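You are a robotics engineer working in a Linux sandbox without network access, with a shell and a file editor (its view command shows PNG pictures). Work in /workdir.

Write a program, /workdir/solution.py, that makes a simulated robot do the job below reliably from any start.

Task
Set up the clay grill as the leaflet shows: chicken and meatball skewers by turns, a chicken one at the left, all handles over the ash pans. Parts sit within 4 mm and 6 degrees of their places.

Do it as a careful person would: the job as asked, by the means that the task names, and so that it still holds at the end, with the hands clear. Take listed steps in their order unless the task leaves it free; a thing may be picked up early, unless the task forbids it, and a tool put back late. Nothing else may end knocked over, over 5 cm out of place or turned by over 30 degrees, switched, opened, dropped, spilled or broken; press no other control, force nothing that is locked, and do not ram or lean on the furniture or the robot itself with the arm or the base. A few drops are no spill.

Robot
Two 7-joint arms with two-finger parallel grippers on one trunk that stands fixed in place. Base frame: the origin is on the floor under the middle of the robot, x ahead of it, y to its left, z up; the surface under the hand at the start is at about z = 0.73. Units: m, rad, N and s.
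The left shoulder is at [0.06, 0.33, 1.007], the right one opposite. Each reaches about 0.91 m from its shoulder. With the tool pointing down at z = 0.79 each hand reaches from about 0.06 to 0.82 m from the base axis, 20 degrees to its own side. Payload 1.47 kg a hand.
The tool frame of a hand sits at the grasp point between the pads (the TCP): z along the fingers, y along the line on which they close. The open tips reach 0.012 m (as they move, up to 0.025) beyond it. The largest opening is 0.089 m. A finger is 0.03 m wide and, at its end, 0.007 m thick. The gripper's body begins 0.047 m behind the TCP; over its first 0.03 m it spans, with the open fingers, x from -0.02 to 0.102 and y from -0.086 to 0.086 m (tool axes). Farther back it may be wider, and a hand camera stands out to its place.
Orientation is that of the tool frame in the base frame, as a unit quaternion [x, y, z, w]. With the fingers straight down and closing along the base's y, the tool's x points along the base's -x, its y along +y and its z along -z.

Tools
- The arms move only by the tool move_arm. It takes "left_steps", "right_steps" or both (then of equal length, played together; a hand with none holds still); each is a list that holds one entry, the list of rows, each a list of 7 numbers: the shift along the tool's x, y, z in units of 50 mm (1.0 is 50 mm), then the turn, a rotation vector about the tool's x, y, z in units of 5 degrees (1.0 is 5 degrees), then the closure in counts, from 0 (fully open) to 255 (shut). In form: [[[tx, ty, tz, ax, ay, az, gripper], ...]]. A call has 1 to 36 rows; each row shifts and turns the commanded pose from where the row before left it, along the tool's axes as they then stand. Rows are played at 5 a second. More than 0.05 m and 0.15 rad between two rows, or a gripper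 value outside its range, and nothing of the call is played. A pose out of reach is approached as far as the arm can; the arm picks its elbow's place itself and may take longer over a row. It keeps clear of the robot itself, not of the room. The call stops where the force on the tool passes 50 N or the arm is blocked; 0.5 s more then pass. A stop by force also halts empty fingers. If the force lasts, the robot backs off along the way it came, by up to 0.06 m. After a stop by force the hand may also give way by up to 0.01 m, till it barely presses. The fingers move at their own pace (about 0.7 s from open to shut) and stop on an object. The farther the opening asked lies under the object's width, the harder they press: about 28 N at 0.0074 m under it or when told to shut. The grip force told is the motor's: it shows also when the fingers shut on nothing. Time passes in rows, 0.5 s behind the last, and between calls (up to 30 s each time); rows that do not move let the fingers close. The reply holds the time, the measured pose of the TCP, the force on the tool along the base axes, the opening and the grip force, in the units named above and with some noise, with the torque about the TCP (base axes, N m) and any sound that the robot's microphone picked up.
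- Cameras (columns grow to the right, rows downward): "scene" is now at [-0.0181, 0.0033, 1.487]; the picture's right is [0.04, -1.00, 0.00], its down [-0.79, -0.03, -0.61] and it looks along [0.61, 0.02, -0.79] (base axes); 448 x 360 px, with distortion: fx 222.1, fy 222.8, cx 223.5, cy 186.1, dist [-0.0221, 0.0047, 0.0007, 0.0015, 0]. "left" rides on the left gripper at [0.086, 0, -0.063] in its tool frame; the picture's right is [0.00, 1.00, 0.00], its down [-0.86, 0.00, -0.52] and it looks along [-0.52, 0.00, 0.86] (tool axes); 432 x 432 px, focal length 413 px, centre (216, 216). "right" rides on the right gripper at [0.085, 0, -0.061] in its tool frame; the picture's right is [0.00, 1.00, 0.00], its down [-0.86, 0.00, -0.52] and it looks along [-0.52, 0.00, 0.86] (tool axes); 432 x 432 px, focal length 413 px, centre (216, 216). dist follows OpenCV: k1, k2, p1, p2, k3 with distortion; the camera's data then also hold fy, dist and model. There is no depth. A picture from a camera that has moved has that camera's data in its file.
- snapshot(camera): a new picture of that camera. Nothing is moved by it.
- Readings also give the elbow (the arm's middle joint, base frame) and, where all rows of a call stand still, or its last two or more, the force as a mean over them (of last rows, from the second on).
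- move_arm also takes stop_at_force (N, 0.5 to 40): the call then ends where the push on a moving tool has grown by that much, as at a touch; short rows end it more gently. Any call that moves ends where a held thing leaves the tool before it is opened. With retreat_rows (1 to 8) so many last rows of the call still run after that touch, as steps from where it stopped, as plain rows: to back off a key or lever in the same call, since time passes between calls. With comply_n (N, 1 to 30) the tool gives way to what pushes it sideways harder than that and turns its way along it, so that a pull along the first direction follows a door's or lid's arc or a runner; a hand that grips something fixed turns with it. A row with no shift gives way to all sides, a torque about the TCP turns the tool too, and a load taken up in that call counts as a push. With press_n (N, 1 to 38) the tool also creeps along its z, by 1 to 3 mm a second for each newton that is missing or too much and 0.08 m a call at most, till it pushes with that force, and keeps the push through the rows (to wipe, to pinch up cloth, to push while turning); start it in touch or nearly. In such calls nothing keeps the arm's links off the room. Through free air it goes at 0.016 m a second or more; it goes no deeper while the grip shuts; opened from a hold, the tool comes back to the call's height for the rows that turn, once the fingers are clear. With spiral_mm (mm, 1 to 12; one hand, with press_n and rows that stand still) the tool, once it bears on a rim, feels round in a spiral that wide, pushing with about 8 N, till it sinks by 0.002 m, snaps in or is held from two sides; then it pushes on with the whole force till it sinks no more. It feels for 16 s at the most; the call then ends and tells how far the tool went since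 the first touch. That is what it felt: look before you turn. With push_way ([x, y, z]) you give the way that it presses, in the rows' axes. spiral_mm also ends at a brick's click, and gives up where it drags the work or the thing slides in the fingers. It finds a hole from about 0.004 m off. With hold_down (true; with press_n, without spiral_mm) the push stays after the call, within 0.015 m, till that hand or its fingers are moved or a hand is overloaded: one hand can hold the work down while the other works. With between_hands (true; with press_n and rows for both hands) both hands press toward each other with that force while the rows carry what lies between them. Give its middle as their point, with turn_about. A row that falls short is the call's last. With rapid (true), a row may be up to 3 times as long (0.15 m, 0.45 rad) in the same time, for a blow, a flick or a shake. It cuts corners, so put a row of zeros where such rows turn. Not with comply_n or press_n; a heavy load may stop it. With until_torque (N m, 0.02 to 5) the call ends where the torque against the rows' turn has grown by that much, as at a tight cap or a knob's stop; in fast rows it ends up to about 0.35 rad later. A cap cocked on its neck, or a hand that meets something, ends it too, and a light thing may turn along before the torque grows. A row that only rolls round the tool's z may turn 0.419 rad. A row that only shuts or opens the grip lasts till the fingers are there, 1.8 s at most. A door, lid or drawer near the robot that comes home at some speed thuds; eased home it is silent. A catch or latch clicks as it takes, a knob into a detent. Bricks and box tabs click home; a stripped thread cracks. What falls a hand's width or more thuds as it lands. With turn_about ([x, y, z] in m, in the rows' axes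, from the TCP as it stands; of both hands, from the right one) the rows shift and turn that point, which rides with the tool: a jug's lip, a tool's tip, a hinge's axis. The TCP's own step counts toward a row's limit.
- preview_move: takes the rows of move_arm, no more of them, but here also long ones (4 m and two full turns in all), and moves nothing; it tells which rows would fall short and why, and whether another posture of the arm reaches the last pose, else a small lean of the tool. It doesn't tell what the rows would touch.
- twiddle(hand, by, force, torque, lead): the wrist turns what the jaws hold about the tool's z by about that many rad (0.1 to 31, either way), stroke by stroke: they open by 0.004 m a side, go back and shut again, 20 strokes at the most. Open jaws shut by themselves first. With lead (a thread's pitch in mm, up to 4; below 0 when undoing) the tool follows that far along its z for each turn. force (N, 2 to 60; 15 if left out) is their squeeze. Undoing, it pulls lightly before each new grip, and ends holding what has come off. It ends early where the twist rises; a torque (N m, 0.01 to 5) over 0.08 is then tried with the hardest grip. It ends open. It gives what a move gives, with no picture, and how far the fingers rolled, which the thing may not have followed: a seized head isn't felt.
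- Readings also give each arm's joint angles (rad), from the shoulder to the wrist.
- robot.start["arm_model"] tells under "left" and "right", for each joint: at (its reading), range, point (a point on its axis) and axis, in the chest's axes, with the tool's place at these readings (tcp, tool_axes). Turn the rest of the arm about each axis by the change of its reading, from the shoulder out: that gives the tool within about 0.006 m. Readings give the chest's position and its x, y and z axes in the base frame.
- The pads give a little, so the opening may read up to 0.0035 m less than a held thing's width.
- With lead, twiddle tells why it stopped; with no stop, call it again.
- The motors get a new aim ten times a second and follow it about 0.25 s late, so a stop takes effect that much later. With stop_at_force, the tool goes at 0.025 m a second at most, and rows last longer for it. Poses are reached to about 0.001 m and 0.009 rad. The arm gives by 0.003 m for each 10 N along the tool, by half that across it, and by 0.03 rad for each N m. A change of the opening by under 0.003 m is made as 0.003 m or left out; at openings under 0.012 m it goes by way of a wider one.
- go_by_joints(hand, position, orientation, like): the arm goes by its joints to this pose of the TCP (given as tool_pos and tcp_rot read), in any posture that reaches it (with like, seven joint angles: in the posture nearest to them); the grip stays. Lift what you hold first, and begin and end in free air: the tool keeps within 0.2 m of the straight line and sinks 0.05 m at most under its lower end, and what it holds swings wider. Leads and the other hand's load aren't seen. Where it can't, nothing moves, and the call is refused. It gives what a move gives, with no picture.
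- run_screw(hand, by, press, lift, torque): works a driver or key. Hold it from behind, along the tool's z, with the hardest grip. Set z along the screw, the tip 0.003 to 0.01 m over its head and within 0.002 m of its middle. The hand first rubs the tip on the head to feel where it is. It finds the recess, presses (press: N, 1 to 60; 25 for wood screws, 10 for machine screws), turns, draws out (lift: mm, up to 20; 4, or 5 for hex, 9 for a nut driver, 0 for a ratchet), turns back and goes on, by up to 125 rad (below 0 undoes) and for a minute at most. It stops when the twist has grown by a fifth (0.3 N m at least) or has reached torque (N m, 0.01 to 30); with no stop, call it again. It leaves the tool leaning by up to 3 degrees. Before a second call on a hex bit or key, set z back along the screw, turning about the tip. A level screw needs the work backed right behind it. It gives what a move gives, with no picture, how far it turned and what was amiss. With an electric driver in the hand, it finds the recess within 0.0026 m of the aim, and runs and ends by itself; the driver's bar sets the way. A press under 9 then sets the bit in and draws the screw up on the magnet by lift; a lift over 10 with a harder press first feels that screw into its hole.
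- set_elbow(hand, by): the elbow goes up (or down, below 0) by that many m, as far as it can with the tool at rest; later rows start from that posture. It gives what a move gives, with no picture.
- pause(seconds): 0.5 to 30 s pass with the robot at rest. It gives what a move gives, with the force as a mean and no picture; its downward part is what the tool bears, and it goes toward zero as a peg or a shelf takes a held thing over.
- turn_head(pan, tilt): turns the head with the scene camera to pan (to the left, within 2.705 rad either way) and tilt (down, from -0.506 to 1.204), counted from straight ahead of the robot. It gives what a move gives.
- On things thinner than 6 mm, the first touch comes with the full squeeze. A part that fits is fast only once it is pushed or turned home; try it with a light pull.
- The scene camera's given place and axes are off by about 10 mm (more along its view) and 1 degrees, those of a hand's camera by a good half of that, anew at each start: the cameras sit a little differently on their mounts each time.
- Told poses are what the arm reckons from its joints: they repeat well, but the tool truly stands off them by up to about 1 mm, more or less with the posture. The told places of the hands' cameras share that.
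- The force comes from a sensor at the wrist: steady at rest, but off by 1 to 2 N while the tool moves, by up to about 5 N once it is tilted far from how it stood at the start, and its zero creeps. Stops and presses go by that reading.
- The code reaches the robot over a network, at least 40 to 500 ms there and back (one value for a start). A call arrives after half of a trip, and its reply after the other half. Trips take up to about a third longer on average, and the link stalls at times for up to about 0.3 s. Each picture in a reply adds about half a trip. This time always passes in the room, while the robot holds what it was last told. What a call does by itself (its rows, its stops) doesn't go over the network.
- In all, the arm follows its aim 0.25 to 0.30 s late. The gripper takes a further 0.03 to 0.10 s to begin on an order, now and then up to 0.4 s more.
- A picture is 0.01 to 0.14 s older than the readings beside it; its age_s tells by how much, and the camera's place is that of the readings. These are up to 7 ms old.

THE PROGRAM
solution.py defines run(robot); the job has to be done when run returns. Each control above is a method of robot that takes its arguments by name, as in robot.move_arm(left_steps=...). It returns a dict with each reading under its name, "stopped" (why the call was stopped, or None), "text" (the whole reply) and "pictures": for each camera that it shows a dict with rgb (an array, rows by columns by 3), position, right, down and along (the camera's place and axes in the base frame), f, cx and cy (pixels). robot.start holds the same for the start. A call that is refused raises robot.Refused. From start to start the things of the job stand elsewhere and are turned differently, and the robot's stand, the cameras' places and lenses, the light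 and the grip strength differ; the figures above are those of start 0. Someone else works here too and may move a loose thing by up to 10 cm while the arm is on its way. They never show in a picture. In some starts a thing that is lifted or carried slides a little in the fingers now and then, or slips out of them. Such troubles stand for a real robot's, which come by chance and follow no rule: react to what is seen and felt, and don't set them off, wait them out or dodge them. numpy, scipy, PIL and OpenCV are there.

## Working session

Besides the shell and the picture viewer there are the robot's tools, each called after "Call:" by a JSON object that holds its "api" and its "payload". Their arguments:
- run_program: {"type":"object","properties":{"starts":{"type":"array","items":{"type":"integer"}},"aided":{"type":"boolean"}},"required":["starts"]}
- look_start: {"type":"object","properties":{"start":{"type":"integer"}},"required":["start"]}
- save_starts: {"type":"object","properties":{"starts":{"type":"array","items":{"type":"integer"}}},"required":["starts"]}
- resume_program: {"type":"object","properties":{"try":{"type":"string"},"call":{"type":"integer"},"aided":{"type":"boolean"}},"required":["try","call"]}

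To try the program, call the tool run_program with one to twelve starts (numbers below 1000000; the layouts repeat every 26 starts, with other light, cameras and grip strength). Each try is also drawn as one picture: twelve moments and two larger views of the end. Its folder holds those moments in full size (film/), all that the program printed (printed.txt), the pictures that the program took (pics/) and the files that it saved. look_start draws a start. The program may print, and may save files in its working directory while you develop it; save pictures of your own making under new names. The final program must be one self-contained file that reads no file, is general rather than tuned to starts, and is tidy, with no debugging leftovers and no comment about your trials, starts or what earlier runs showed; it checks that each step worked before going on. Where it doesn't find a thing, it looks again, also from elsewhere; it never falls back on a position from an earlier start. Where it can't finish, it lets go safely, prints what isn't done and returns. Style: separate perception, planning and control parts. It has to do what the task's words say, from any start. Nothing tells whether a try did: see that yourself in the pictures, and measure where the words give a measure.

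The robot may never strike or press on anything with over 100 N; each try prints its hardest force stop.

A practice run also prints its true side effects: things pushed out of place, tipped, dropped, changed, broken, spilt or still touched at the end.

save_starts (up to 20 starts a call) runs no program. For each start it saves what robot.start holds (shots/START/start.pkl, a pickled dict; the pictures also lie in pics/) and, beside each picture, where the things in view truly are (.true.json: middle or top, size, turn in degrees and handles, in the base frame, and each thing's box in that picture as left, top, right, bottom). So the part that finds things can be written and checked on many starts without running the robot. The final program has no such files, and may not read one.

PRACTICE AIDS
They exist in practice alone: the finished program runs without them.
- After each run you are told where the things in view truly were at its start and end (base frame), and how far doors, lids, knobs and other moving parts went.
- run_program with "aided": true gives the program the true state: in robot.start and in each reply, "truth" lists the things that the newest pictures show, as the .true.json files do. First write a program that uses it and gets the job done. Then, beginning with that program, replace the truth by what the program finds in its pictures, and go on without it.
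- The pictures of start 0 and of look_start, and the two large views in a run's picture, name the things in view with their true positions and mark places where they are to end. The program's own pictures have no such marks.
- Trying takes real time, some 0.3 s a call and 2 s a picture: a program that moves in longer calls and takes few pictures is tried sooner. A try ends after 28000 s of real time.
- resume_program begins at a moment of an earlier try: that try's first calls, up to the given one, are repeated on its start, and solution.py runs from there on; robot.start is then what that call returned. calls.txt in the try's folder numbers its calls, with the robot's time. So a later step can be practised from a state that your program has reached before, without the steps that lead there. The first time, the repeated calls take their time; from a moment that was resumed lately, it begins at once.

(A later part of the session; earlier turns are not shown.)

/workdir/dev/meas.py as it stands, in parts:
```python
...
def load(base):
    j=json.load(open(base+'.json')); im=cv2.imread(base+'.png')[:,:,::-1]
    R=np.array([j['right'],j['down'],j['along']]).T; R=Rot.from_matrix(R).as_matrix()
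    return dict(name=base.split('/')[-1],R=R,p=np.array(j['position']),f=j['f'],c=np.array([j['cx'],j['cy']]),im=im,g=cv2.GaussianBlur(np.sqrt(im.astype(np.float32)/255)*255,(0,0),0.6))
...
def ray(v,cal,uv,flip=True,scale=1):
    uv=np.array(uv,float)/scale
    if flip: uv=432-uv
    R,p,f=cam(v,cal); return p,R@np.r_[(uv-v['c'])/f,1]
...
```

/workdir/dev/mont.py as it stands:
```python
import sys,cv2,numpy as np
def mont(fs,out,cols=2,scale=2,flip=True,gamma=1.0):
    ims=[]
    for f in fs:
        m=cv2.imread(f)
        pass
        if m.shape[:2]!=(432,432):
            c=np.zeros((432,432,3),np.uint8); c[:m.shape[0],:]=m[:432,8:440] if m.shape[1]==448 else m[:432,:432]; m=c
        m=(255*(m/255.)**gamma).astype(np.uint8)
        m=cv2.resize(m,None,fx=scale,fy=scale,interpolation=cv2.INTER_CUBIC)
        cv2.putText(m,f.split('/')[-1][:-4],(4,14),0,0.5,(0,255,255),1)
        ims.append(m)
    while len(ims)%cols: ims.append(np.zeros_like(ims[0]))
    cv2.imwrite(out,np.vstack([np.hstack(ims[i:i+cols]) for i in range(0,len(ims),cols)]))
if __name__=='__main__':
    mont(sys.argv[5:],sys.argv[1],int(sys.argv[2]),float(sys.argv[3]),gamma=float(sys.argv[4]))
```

View /workdir/tmp/a.png

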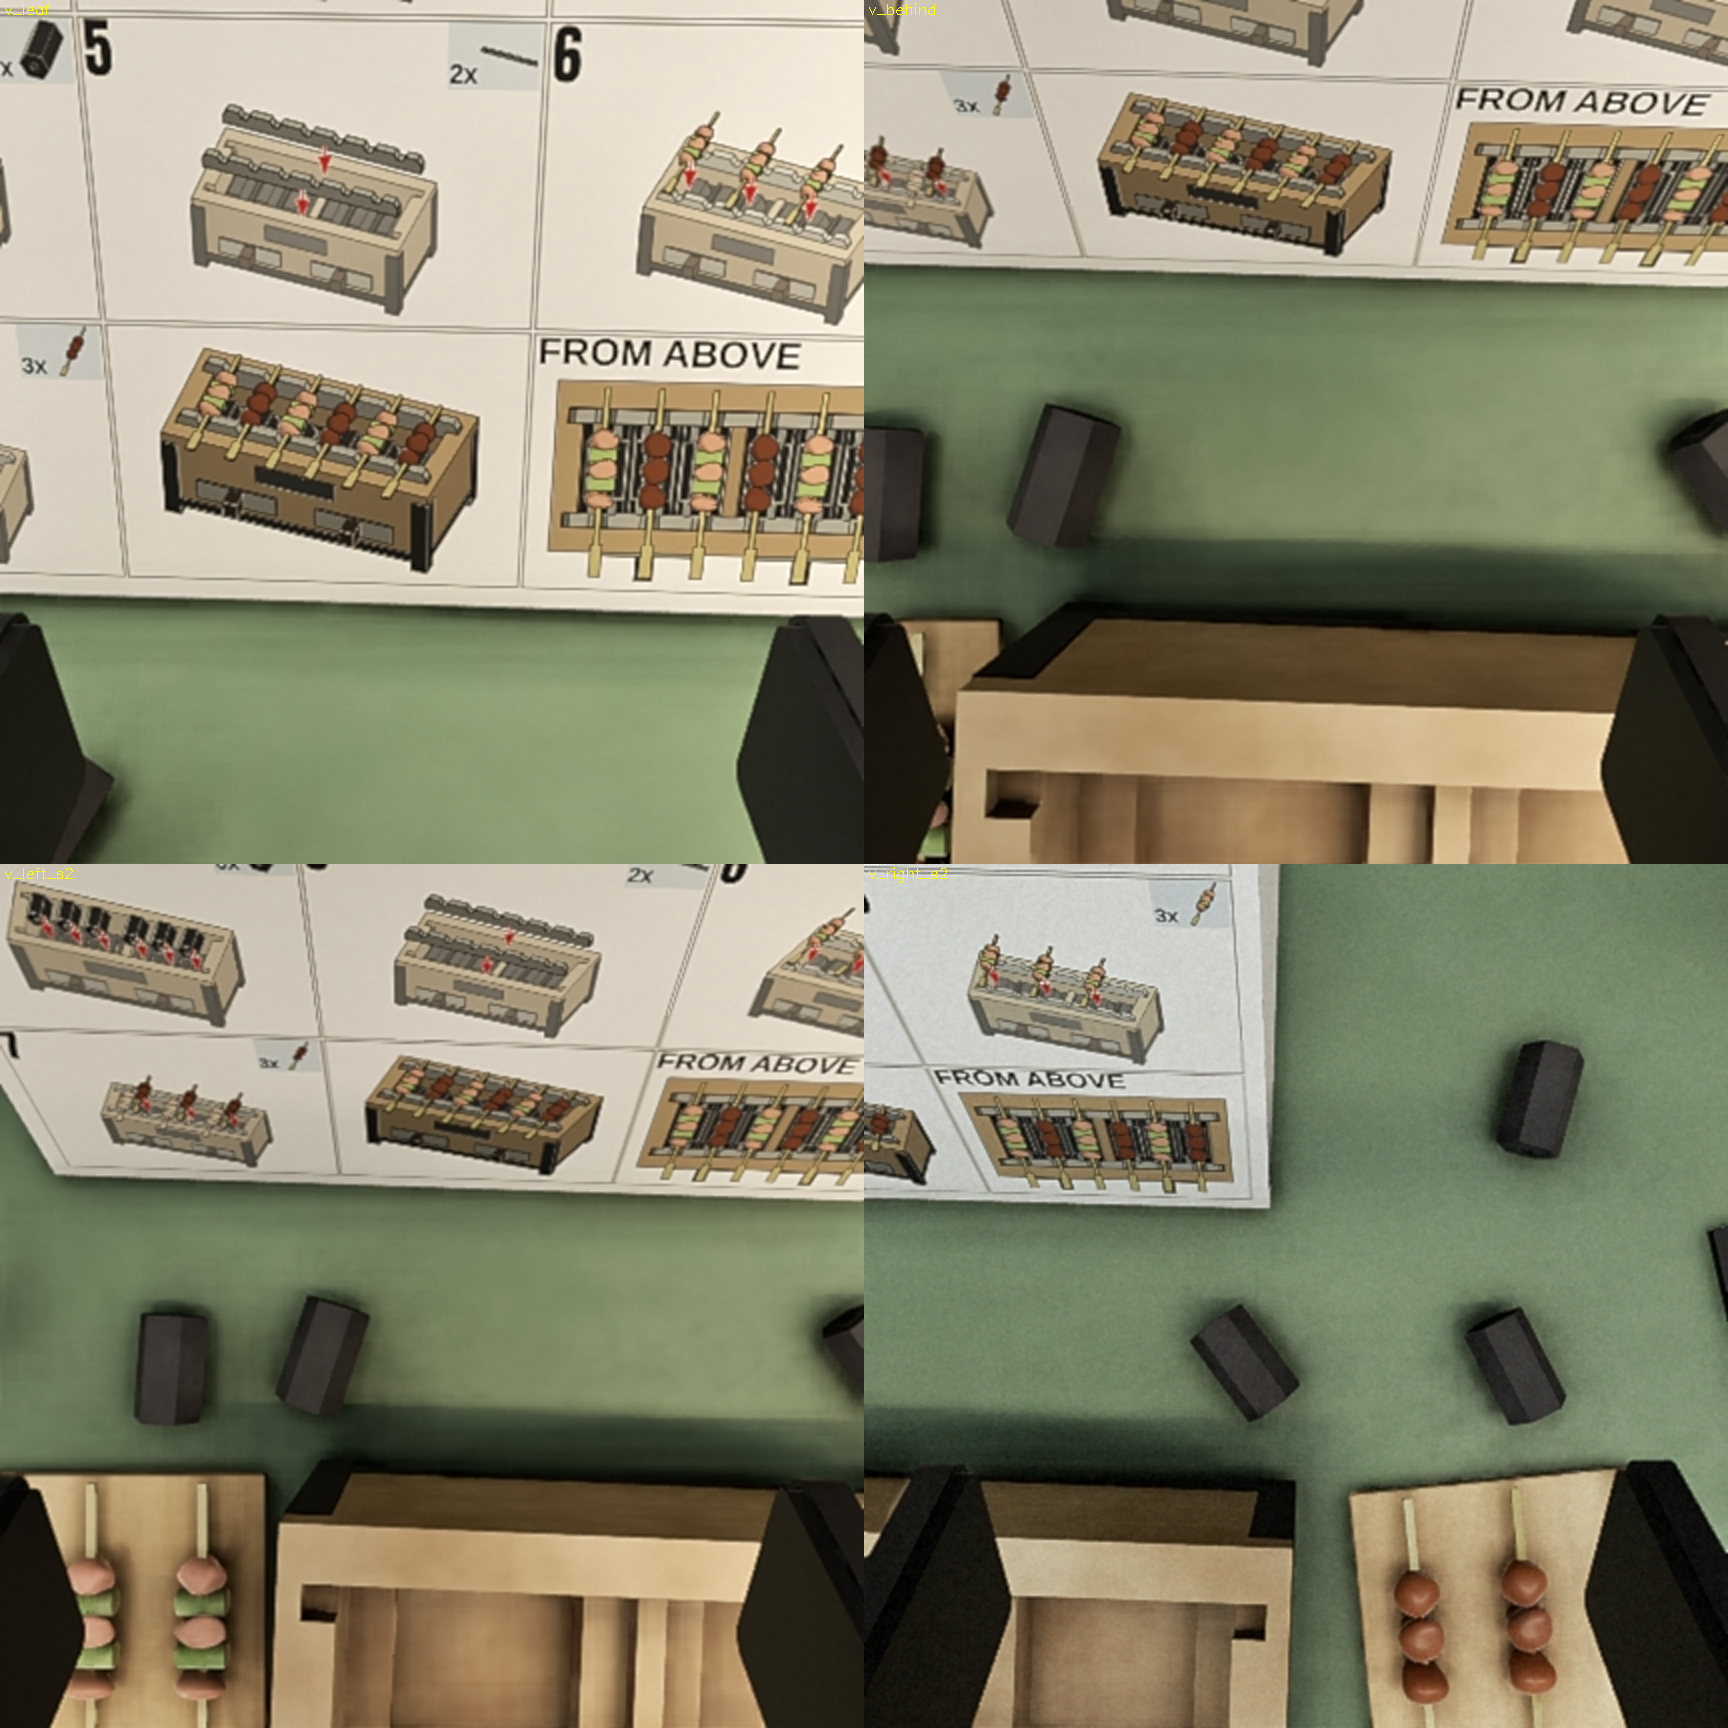

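```bash
cd /workdir && grep mount runs/005_start0/printed.txt | head -8; grep mount runs/006_start3/printed.txt | head; python3 - <<'E'
import cv2,pickle,numpy as np
ims=[]
for s in (0,1,3,5,6,8):
    d=pickle.load(open(f'shots/{s}/start.pkl','rb'));im=d['pictures']['scene']['rgb'][30:190,100:400,::-1]
    ims.append(cv2.resize(im,None,fx=3,fy=3,interpolation=cv2.INTER_CUBIC))
cv2.imwrite('tmp/a.png',np.vstack([np.hstack(ims[i:i+2]) for i in (0,2,4)]))
E
python3 dev/mont.py tmp/b.png 4 1.0 0.9 runs/006_start{1,3,5,8}/v_right_s1.png runs/006_start{1,3,5,8}/v_right_s2.png runs/006_start{1,3,5,8}/v_left_s1.png
```

```text
  mount grill_down [ 86.2   0.8 -62.8] [-0.5173 -0.0018  0.8558]
  mount behind [ 86.2   0.8 -63.1] [-0.517  -0.0013  0.856 ]
  mount leaf [ 86.    0.5 -63.1] [-0.5173 -0.0005  0.8558]
  mount chick_down [ 86.1   0.5 -62.5] [-0.5178 -0.0016  0.8555]
  mount chick_side [ 85.5   0.2 -63. ] [-0.5151 -0.001   0.8571]
  mount rail_end [ 85.7   0.2 -62.4] [-0.5161  0.0004  0.8565]
  mount meat_down [ 85.    0.2 -60. ] [-0.5166 -0.0022  0.8562]
  mount far_right [ 85.3   0.2 -59.7] [-0.5182 -0.002   0.8552]
  mount left_s0 [ 86.6  -0.9 -62.6] [-0.5161 -0.0014  0.8566]
  mount left_s1 [ 86.4  -0.7 -62.5] [-0.5182 -0.0008  0.8553]
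  mount left_s2 [ 86.4  -0.  -63.2] [-0.5171  0.0009  0.856 ]
  mount left_s3 [ 86.2  -0.6 -62.9] [-0.517  -0.0022  0.856 ]
  mount left_c0 [ 86.2  -1.2 -62.6] [-0.5163 -0.0006  0.8565]
  mount left_c1 [ 86.7  -0.8 -62.5] [-0.5166  0.0026  0.8563]
  mount left_c2 [ 86.4  -0.5 -63. ] [-0.5157  0.0002  0.8568]
  mount left_c3 [ 85.7  -0.6 -63. ] [-0.5184  0.0011  0.8552]
  mount right_s0 [ 85.3  -0.5 -63.2] [-0.5169 -0.0022  0.8561]
  mount right_s1 [ 85.6  -0.5 -64. ] [-0.5154 -0.0007  0.8569]
```

View /workdir/tmp/a.png

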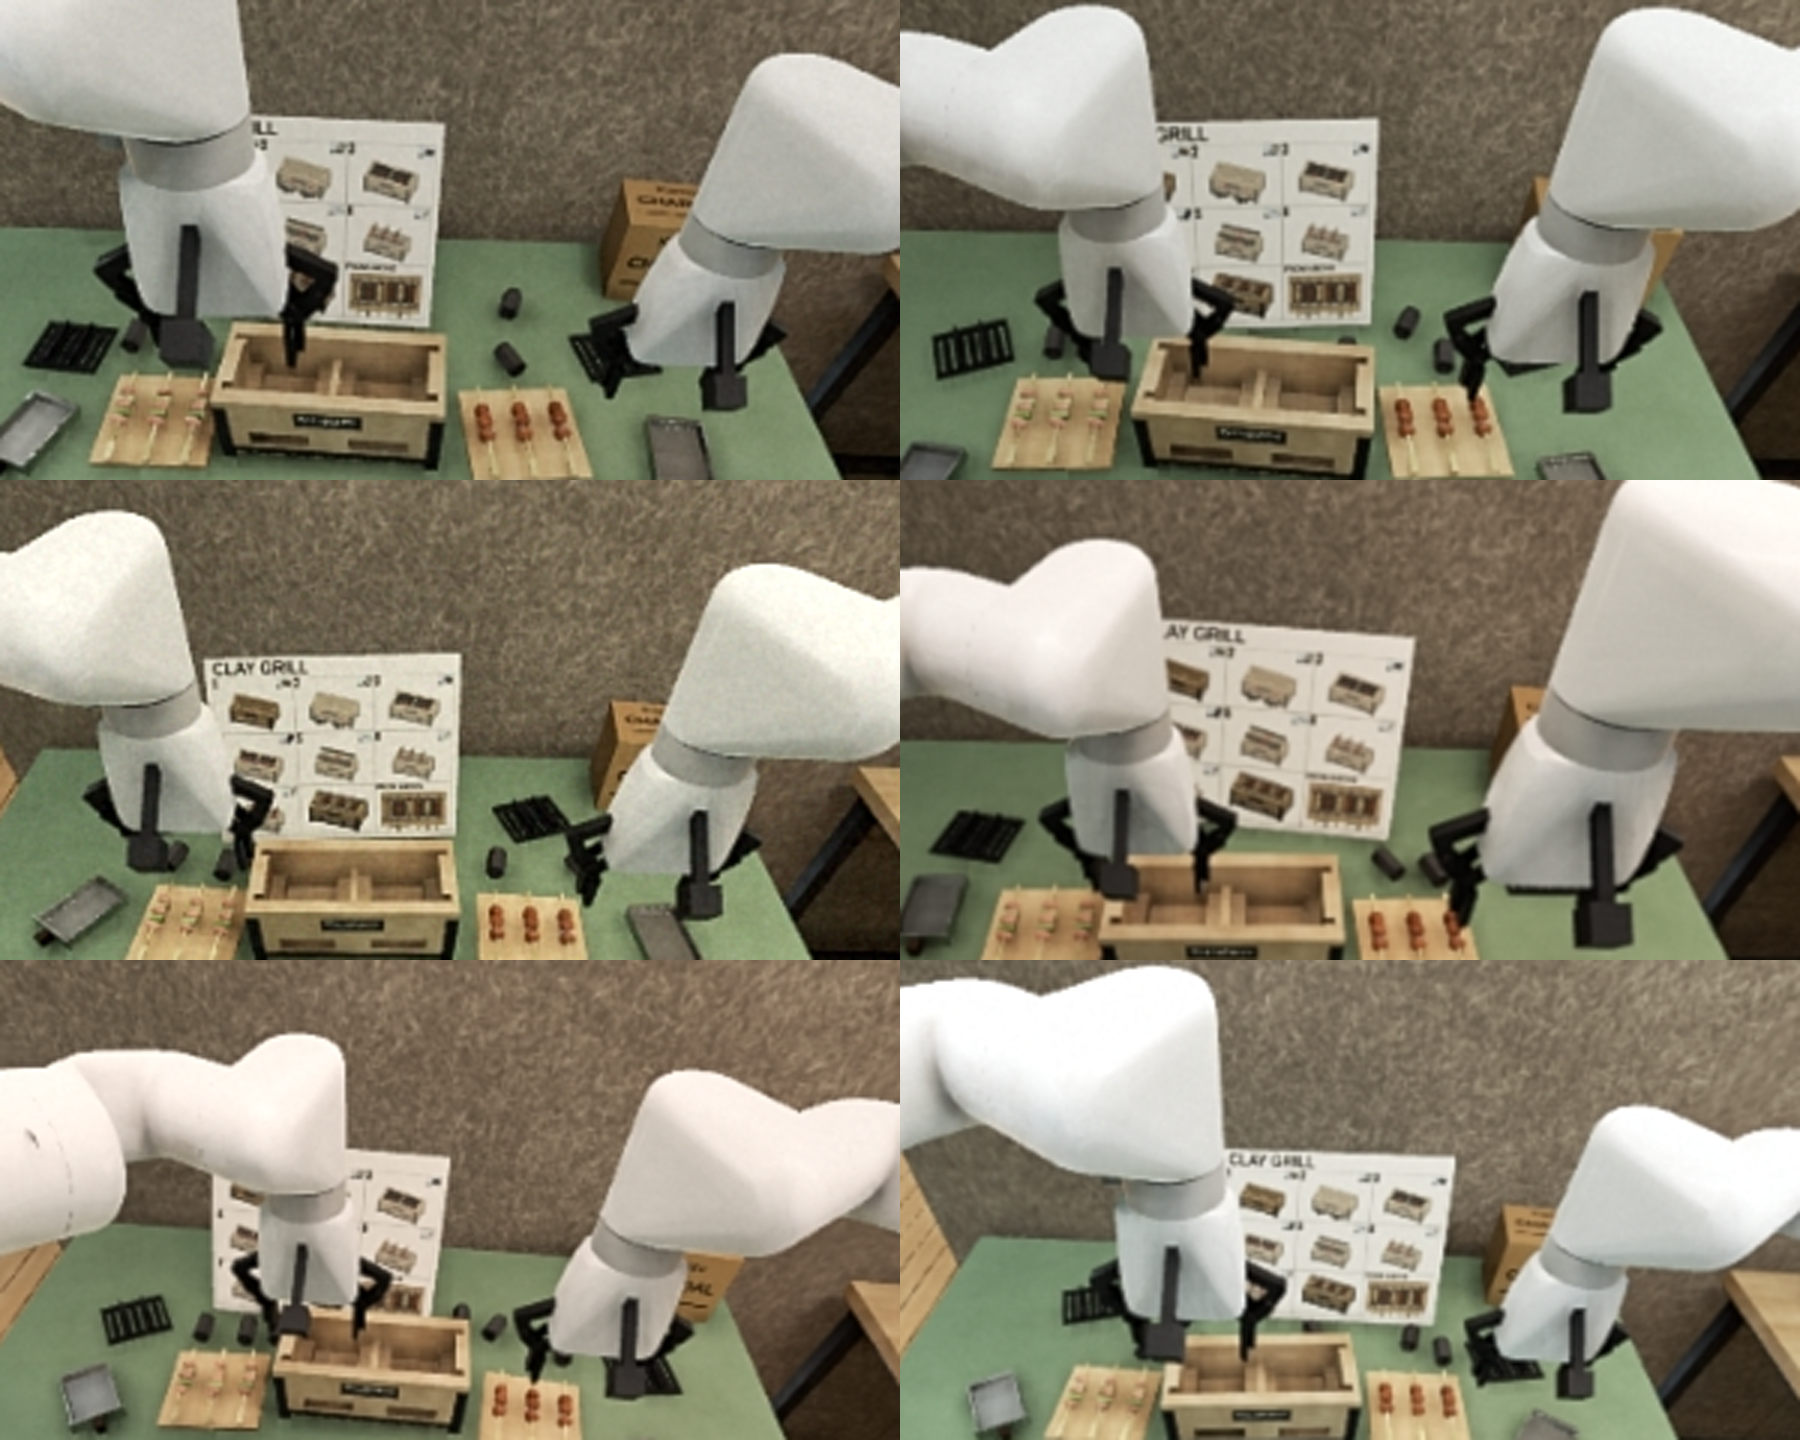

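View /workdir/tmp/b.png

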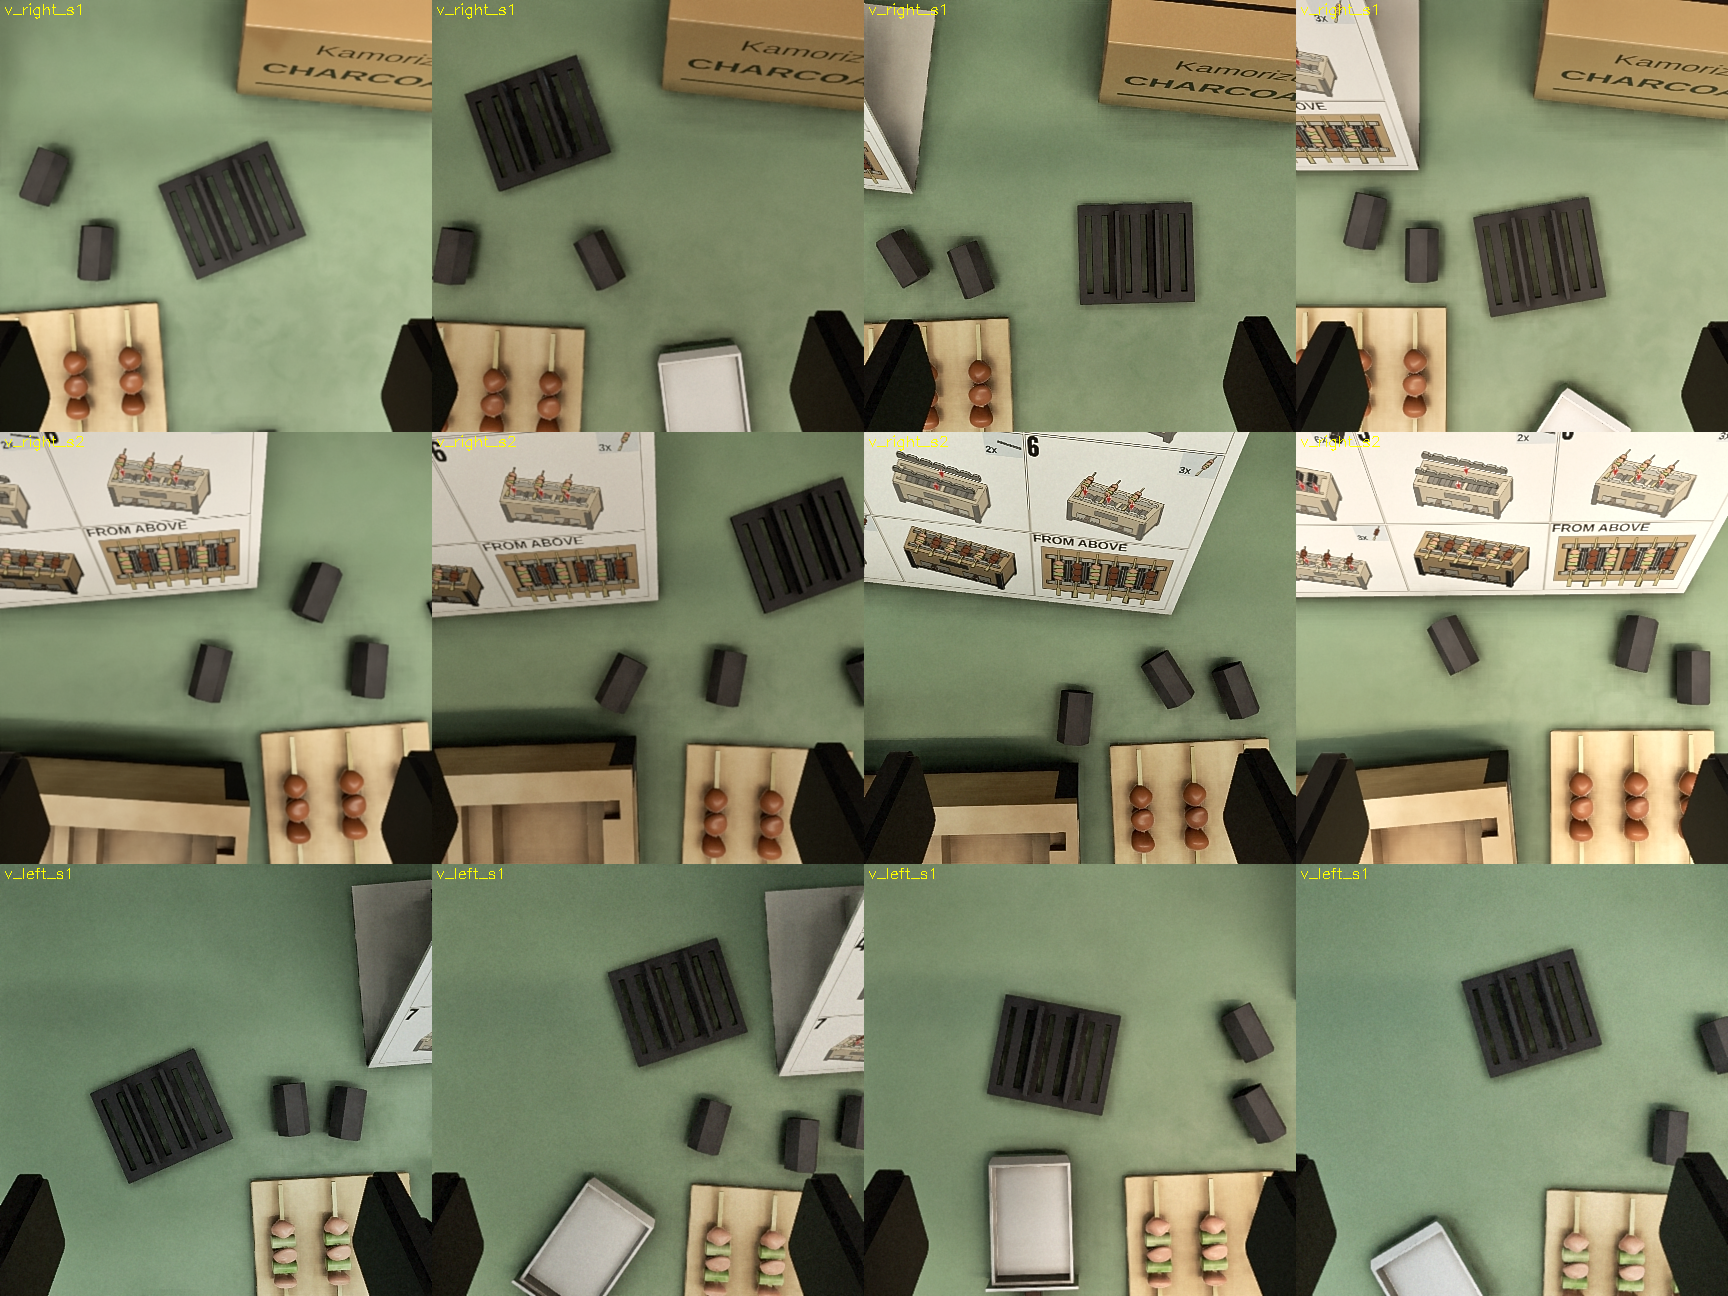

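```bash
cd /workdir/dev && python3 - <<'E'
from meas import *
import pickle
z=[0]*7
def hand(s,n,u,v):
    return ray(load(f'../runs/006_start{s}/v_{n}'),z,(u%432,v%432),flip=False)
def Z(pr,h=.73): p,r=pr; return p+r*(h-p[2])/r[2]
def scene(s,u,v):
    d=pickle.load(open(f'../shots/{s}/start.pkl','rb'))['pictures']['scene']
    u=(u%900)/3+100; v=(v%480)/3+30
    R=np.array([d['right'],d['down'],d['along']]).T
    n=cv2.undistortPoints(np.array([[[u,v]]],float),np.array([[d['f'],0,d['cx']],[0,d['fy'],d['cy']],[0,0,1]]),np.array(d['dist']))[0,0]
    return np.array(d['position']),R@np.r_[n,1]
print('s1 leaflet L',Z(hand(1,'left_s1',369,1067)),Z(hand(1,'left_s1',352,886)),'R',Z(hand(1,'right_s2',257,586)))
print('s3 leaflet L',Z(hand(3,'left_s1',781,1075)),Z(hand(3,'left_s1',765,892)),'R',Z(hand(3,'right_s2',657,600)))
print('s5 R',Z(hand(5,'right_s2',1171,613)),Z(hand(5,'right_s1',912,192)),Z(hand(5,'right_s1',934,18)))
# lean: side edge rays vs side plane
for s,a,b,c in((1,(369,1067),(352,886),(431,918)),(3,(781,1075),(765,892),(863,895))):
    A=Z(hand(s,'left_s1',*a));B=Z(hand(s,'left_s1',*b));e=(B-A)/np.linalg.norm(B-A);n=np.cross(e,[0,0,1])
    p,r=hand(s,'left_s1',*c);P=p+r*((A-p)@n)/(r@n);print('side pt',(P-A)@e,P[2]-.73,np.degrees(np.arctan2((P-A)@e,P[2]-.73)))
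    if s==3:
        p,r=scene(3,205,660);P=p+r*((A-p)@n)/(r@n);print('top',(P-A)@e,P[2]-.73)
        for lean in(25,30,35):
            m=np.cos(np.radians(lean))*e-np.sin(np.radians(lean))*np.array([0,0,1])
            for uv in((205,660),(461,654)):
                p,r=scene(3,*uv);P=p+r*((A-p)@m)/(r@m);print(lean,(P-A)@e,(P-A)@n,P[2]-.73)
for s,a,b,c in((1,(238,93),(431,121),(245,29)),(3,(663,87),(863,114),(665,22)),(5,(1099,101),(1295,126),(1106,38)),(8,(1536,99),(1727,127),(1543,36))):
    A=Z(hand(s,'right_s1',*a));B=Z(hand(s,'right_s1',*b));e=(B-A)/np.linalg.norm(B-A);n=np.cross(e,[0,0,1])
    p,r=hand(s,'right_s1',*c);P=p+r*((A-p)@n)/(r@n);print('carton',A,B,np.degrees(np.arctan2(e[1],e[0]))+90,P-A)
print(Z(scene(6,725,1322)),Z(scene(0,603,295)),Z(scene(0,625,181),.90),Z(scene(0,625,181),.88))
print('table',[Z(scene(3,*q)) for q in((45,750),(810,955))],Z(scene(8,985,1238)),Z(scene(8,1660,1435)))
E
```

```text
s1 leaflet L [0.8141 0.2967 0.73  ] [0.9989 0.3136 0.73  ] R [ 0.8515 -0.1334  0.73  ]
s3 leaflet L [0.806  0.3168 0.73  ] [0.9936 0.3332 0.73  ] R [ 0.8377 -0.0995  0.73  ]
s5 R [ 0.8266 -0.181   0.73  ] [ 0.8246 -0.1855  0.73  ] [ 1.0025 -0.2067  0.73  ]
side pt 0.0969791160193942 0.13989463357906762 34.73084959554945
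side pt 0.10359449143254502 0.17954741435336752 29.983900590896504
top 0.3628536165821753 0.1356701032714941
25 0.12109990936740864 0.048296898069546096 0.25969959371148854
25 0.1189227351904146 0.4534979492779807 0.25503062862177006
30 0.14334773213747784 0.043852288549491025 0.248285555211886
30 0.1407125275027543 0.4582624172437921 0.24372124689620367
35 0.16578953658743162 0.03936892589704897 0.23677199621603973
35 0.16267410811990488 0.4630644477463839 0.2323227032599936
carton [ 0.928  -0.3826  0.73  ] [ 0.8988 -0.5805  0.73  ] -8.385449190234567 [0.0004 0.0024 0.1417]
carton [ 0.9305 -0.3722  0.73  ] [ 0.904  -0.5754  0.73  ] -7.428772514867447 [0.0005 0.0035 0.1399]
carton [ 0.9185 -0.3757  0.73  ] [ 0.8941 -0.5754  0.73  ] -6.975157152701371 [0.0002 0.0018 0.1475]
carton [ 0.9167 -0.3838  0.73  ] [ 0.8887 -0.5773  0.73  ] -8.227506891676214 [0.0005 0.0038 0.147 ]
[ 0.8794 -0.5929  0.73  ] [ 0.9732 -0.3748  0.73  ] [ 1.057 -0.38   0.9  ] [ 1.0936 -0.393   0.88  ]
table [array([1.0642, 0.6874, 0.73  ]), array([ 0.5659, -0.6575,  0.73  ])] [1.1034 0.7296 0.73  ] [ 0.5954 -0.6246  0.73  ]
```

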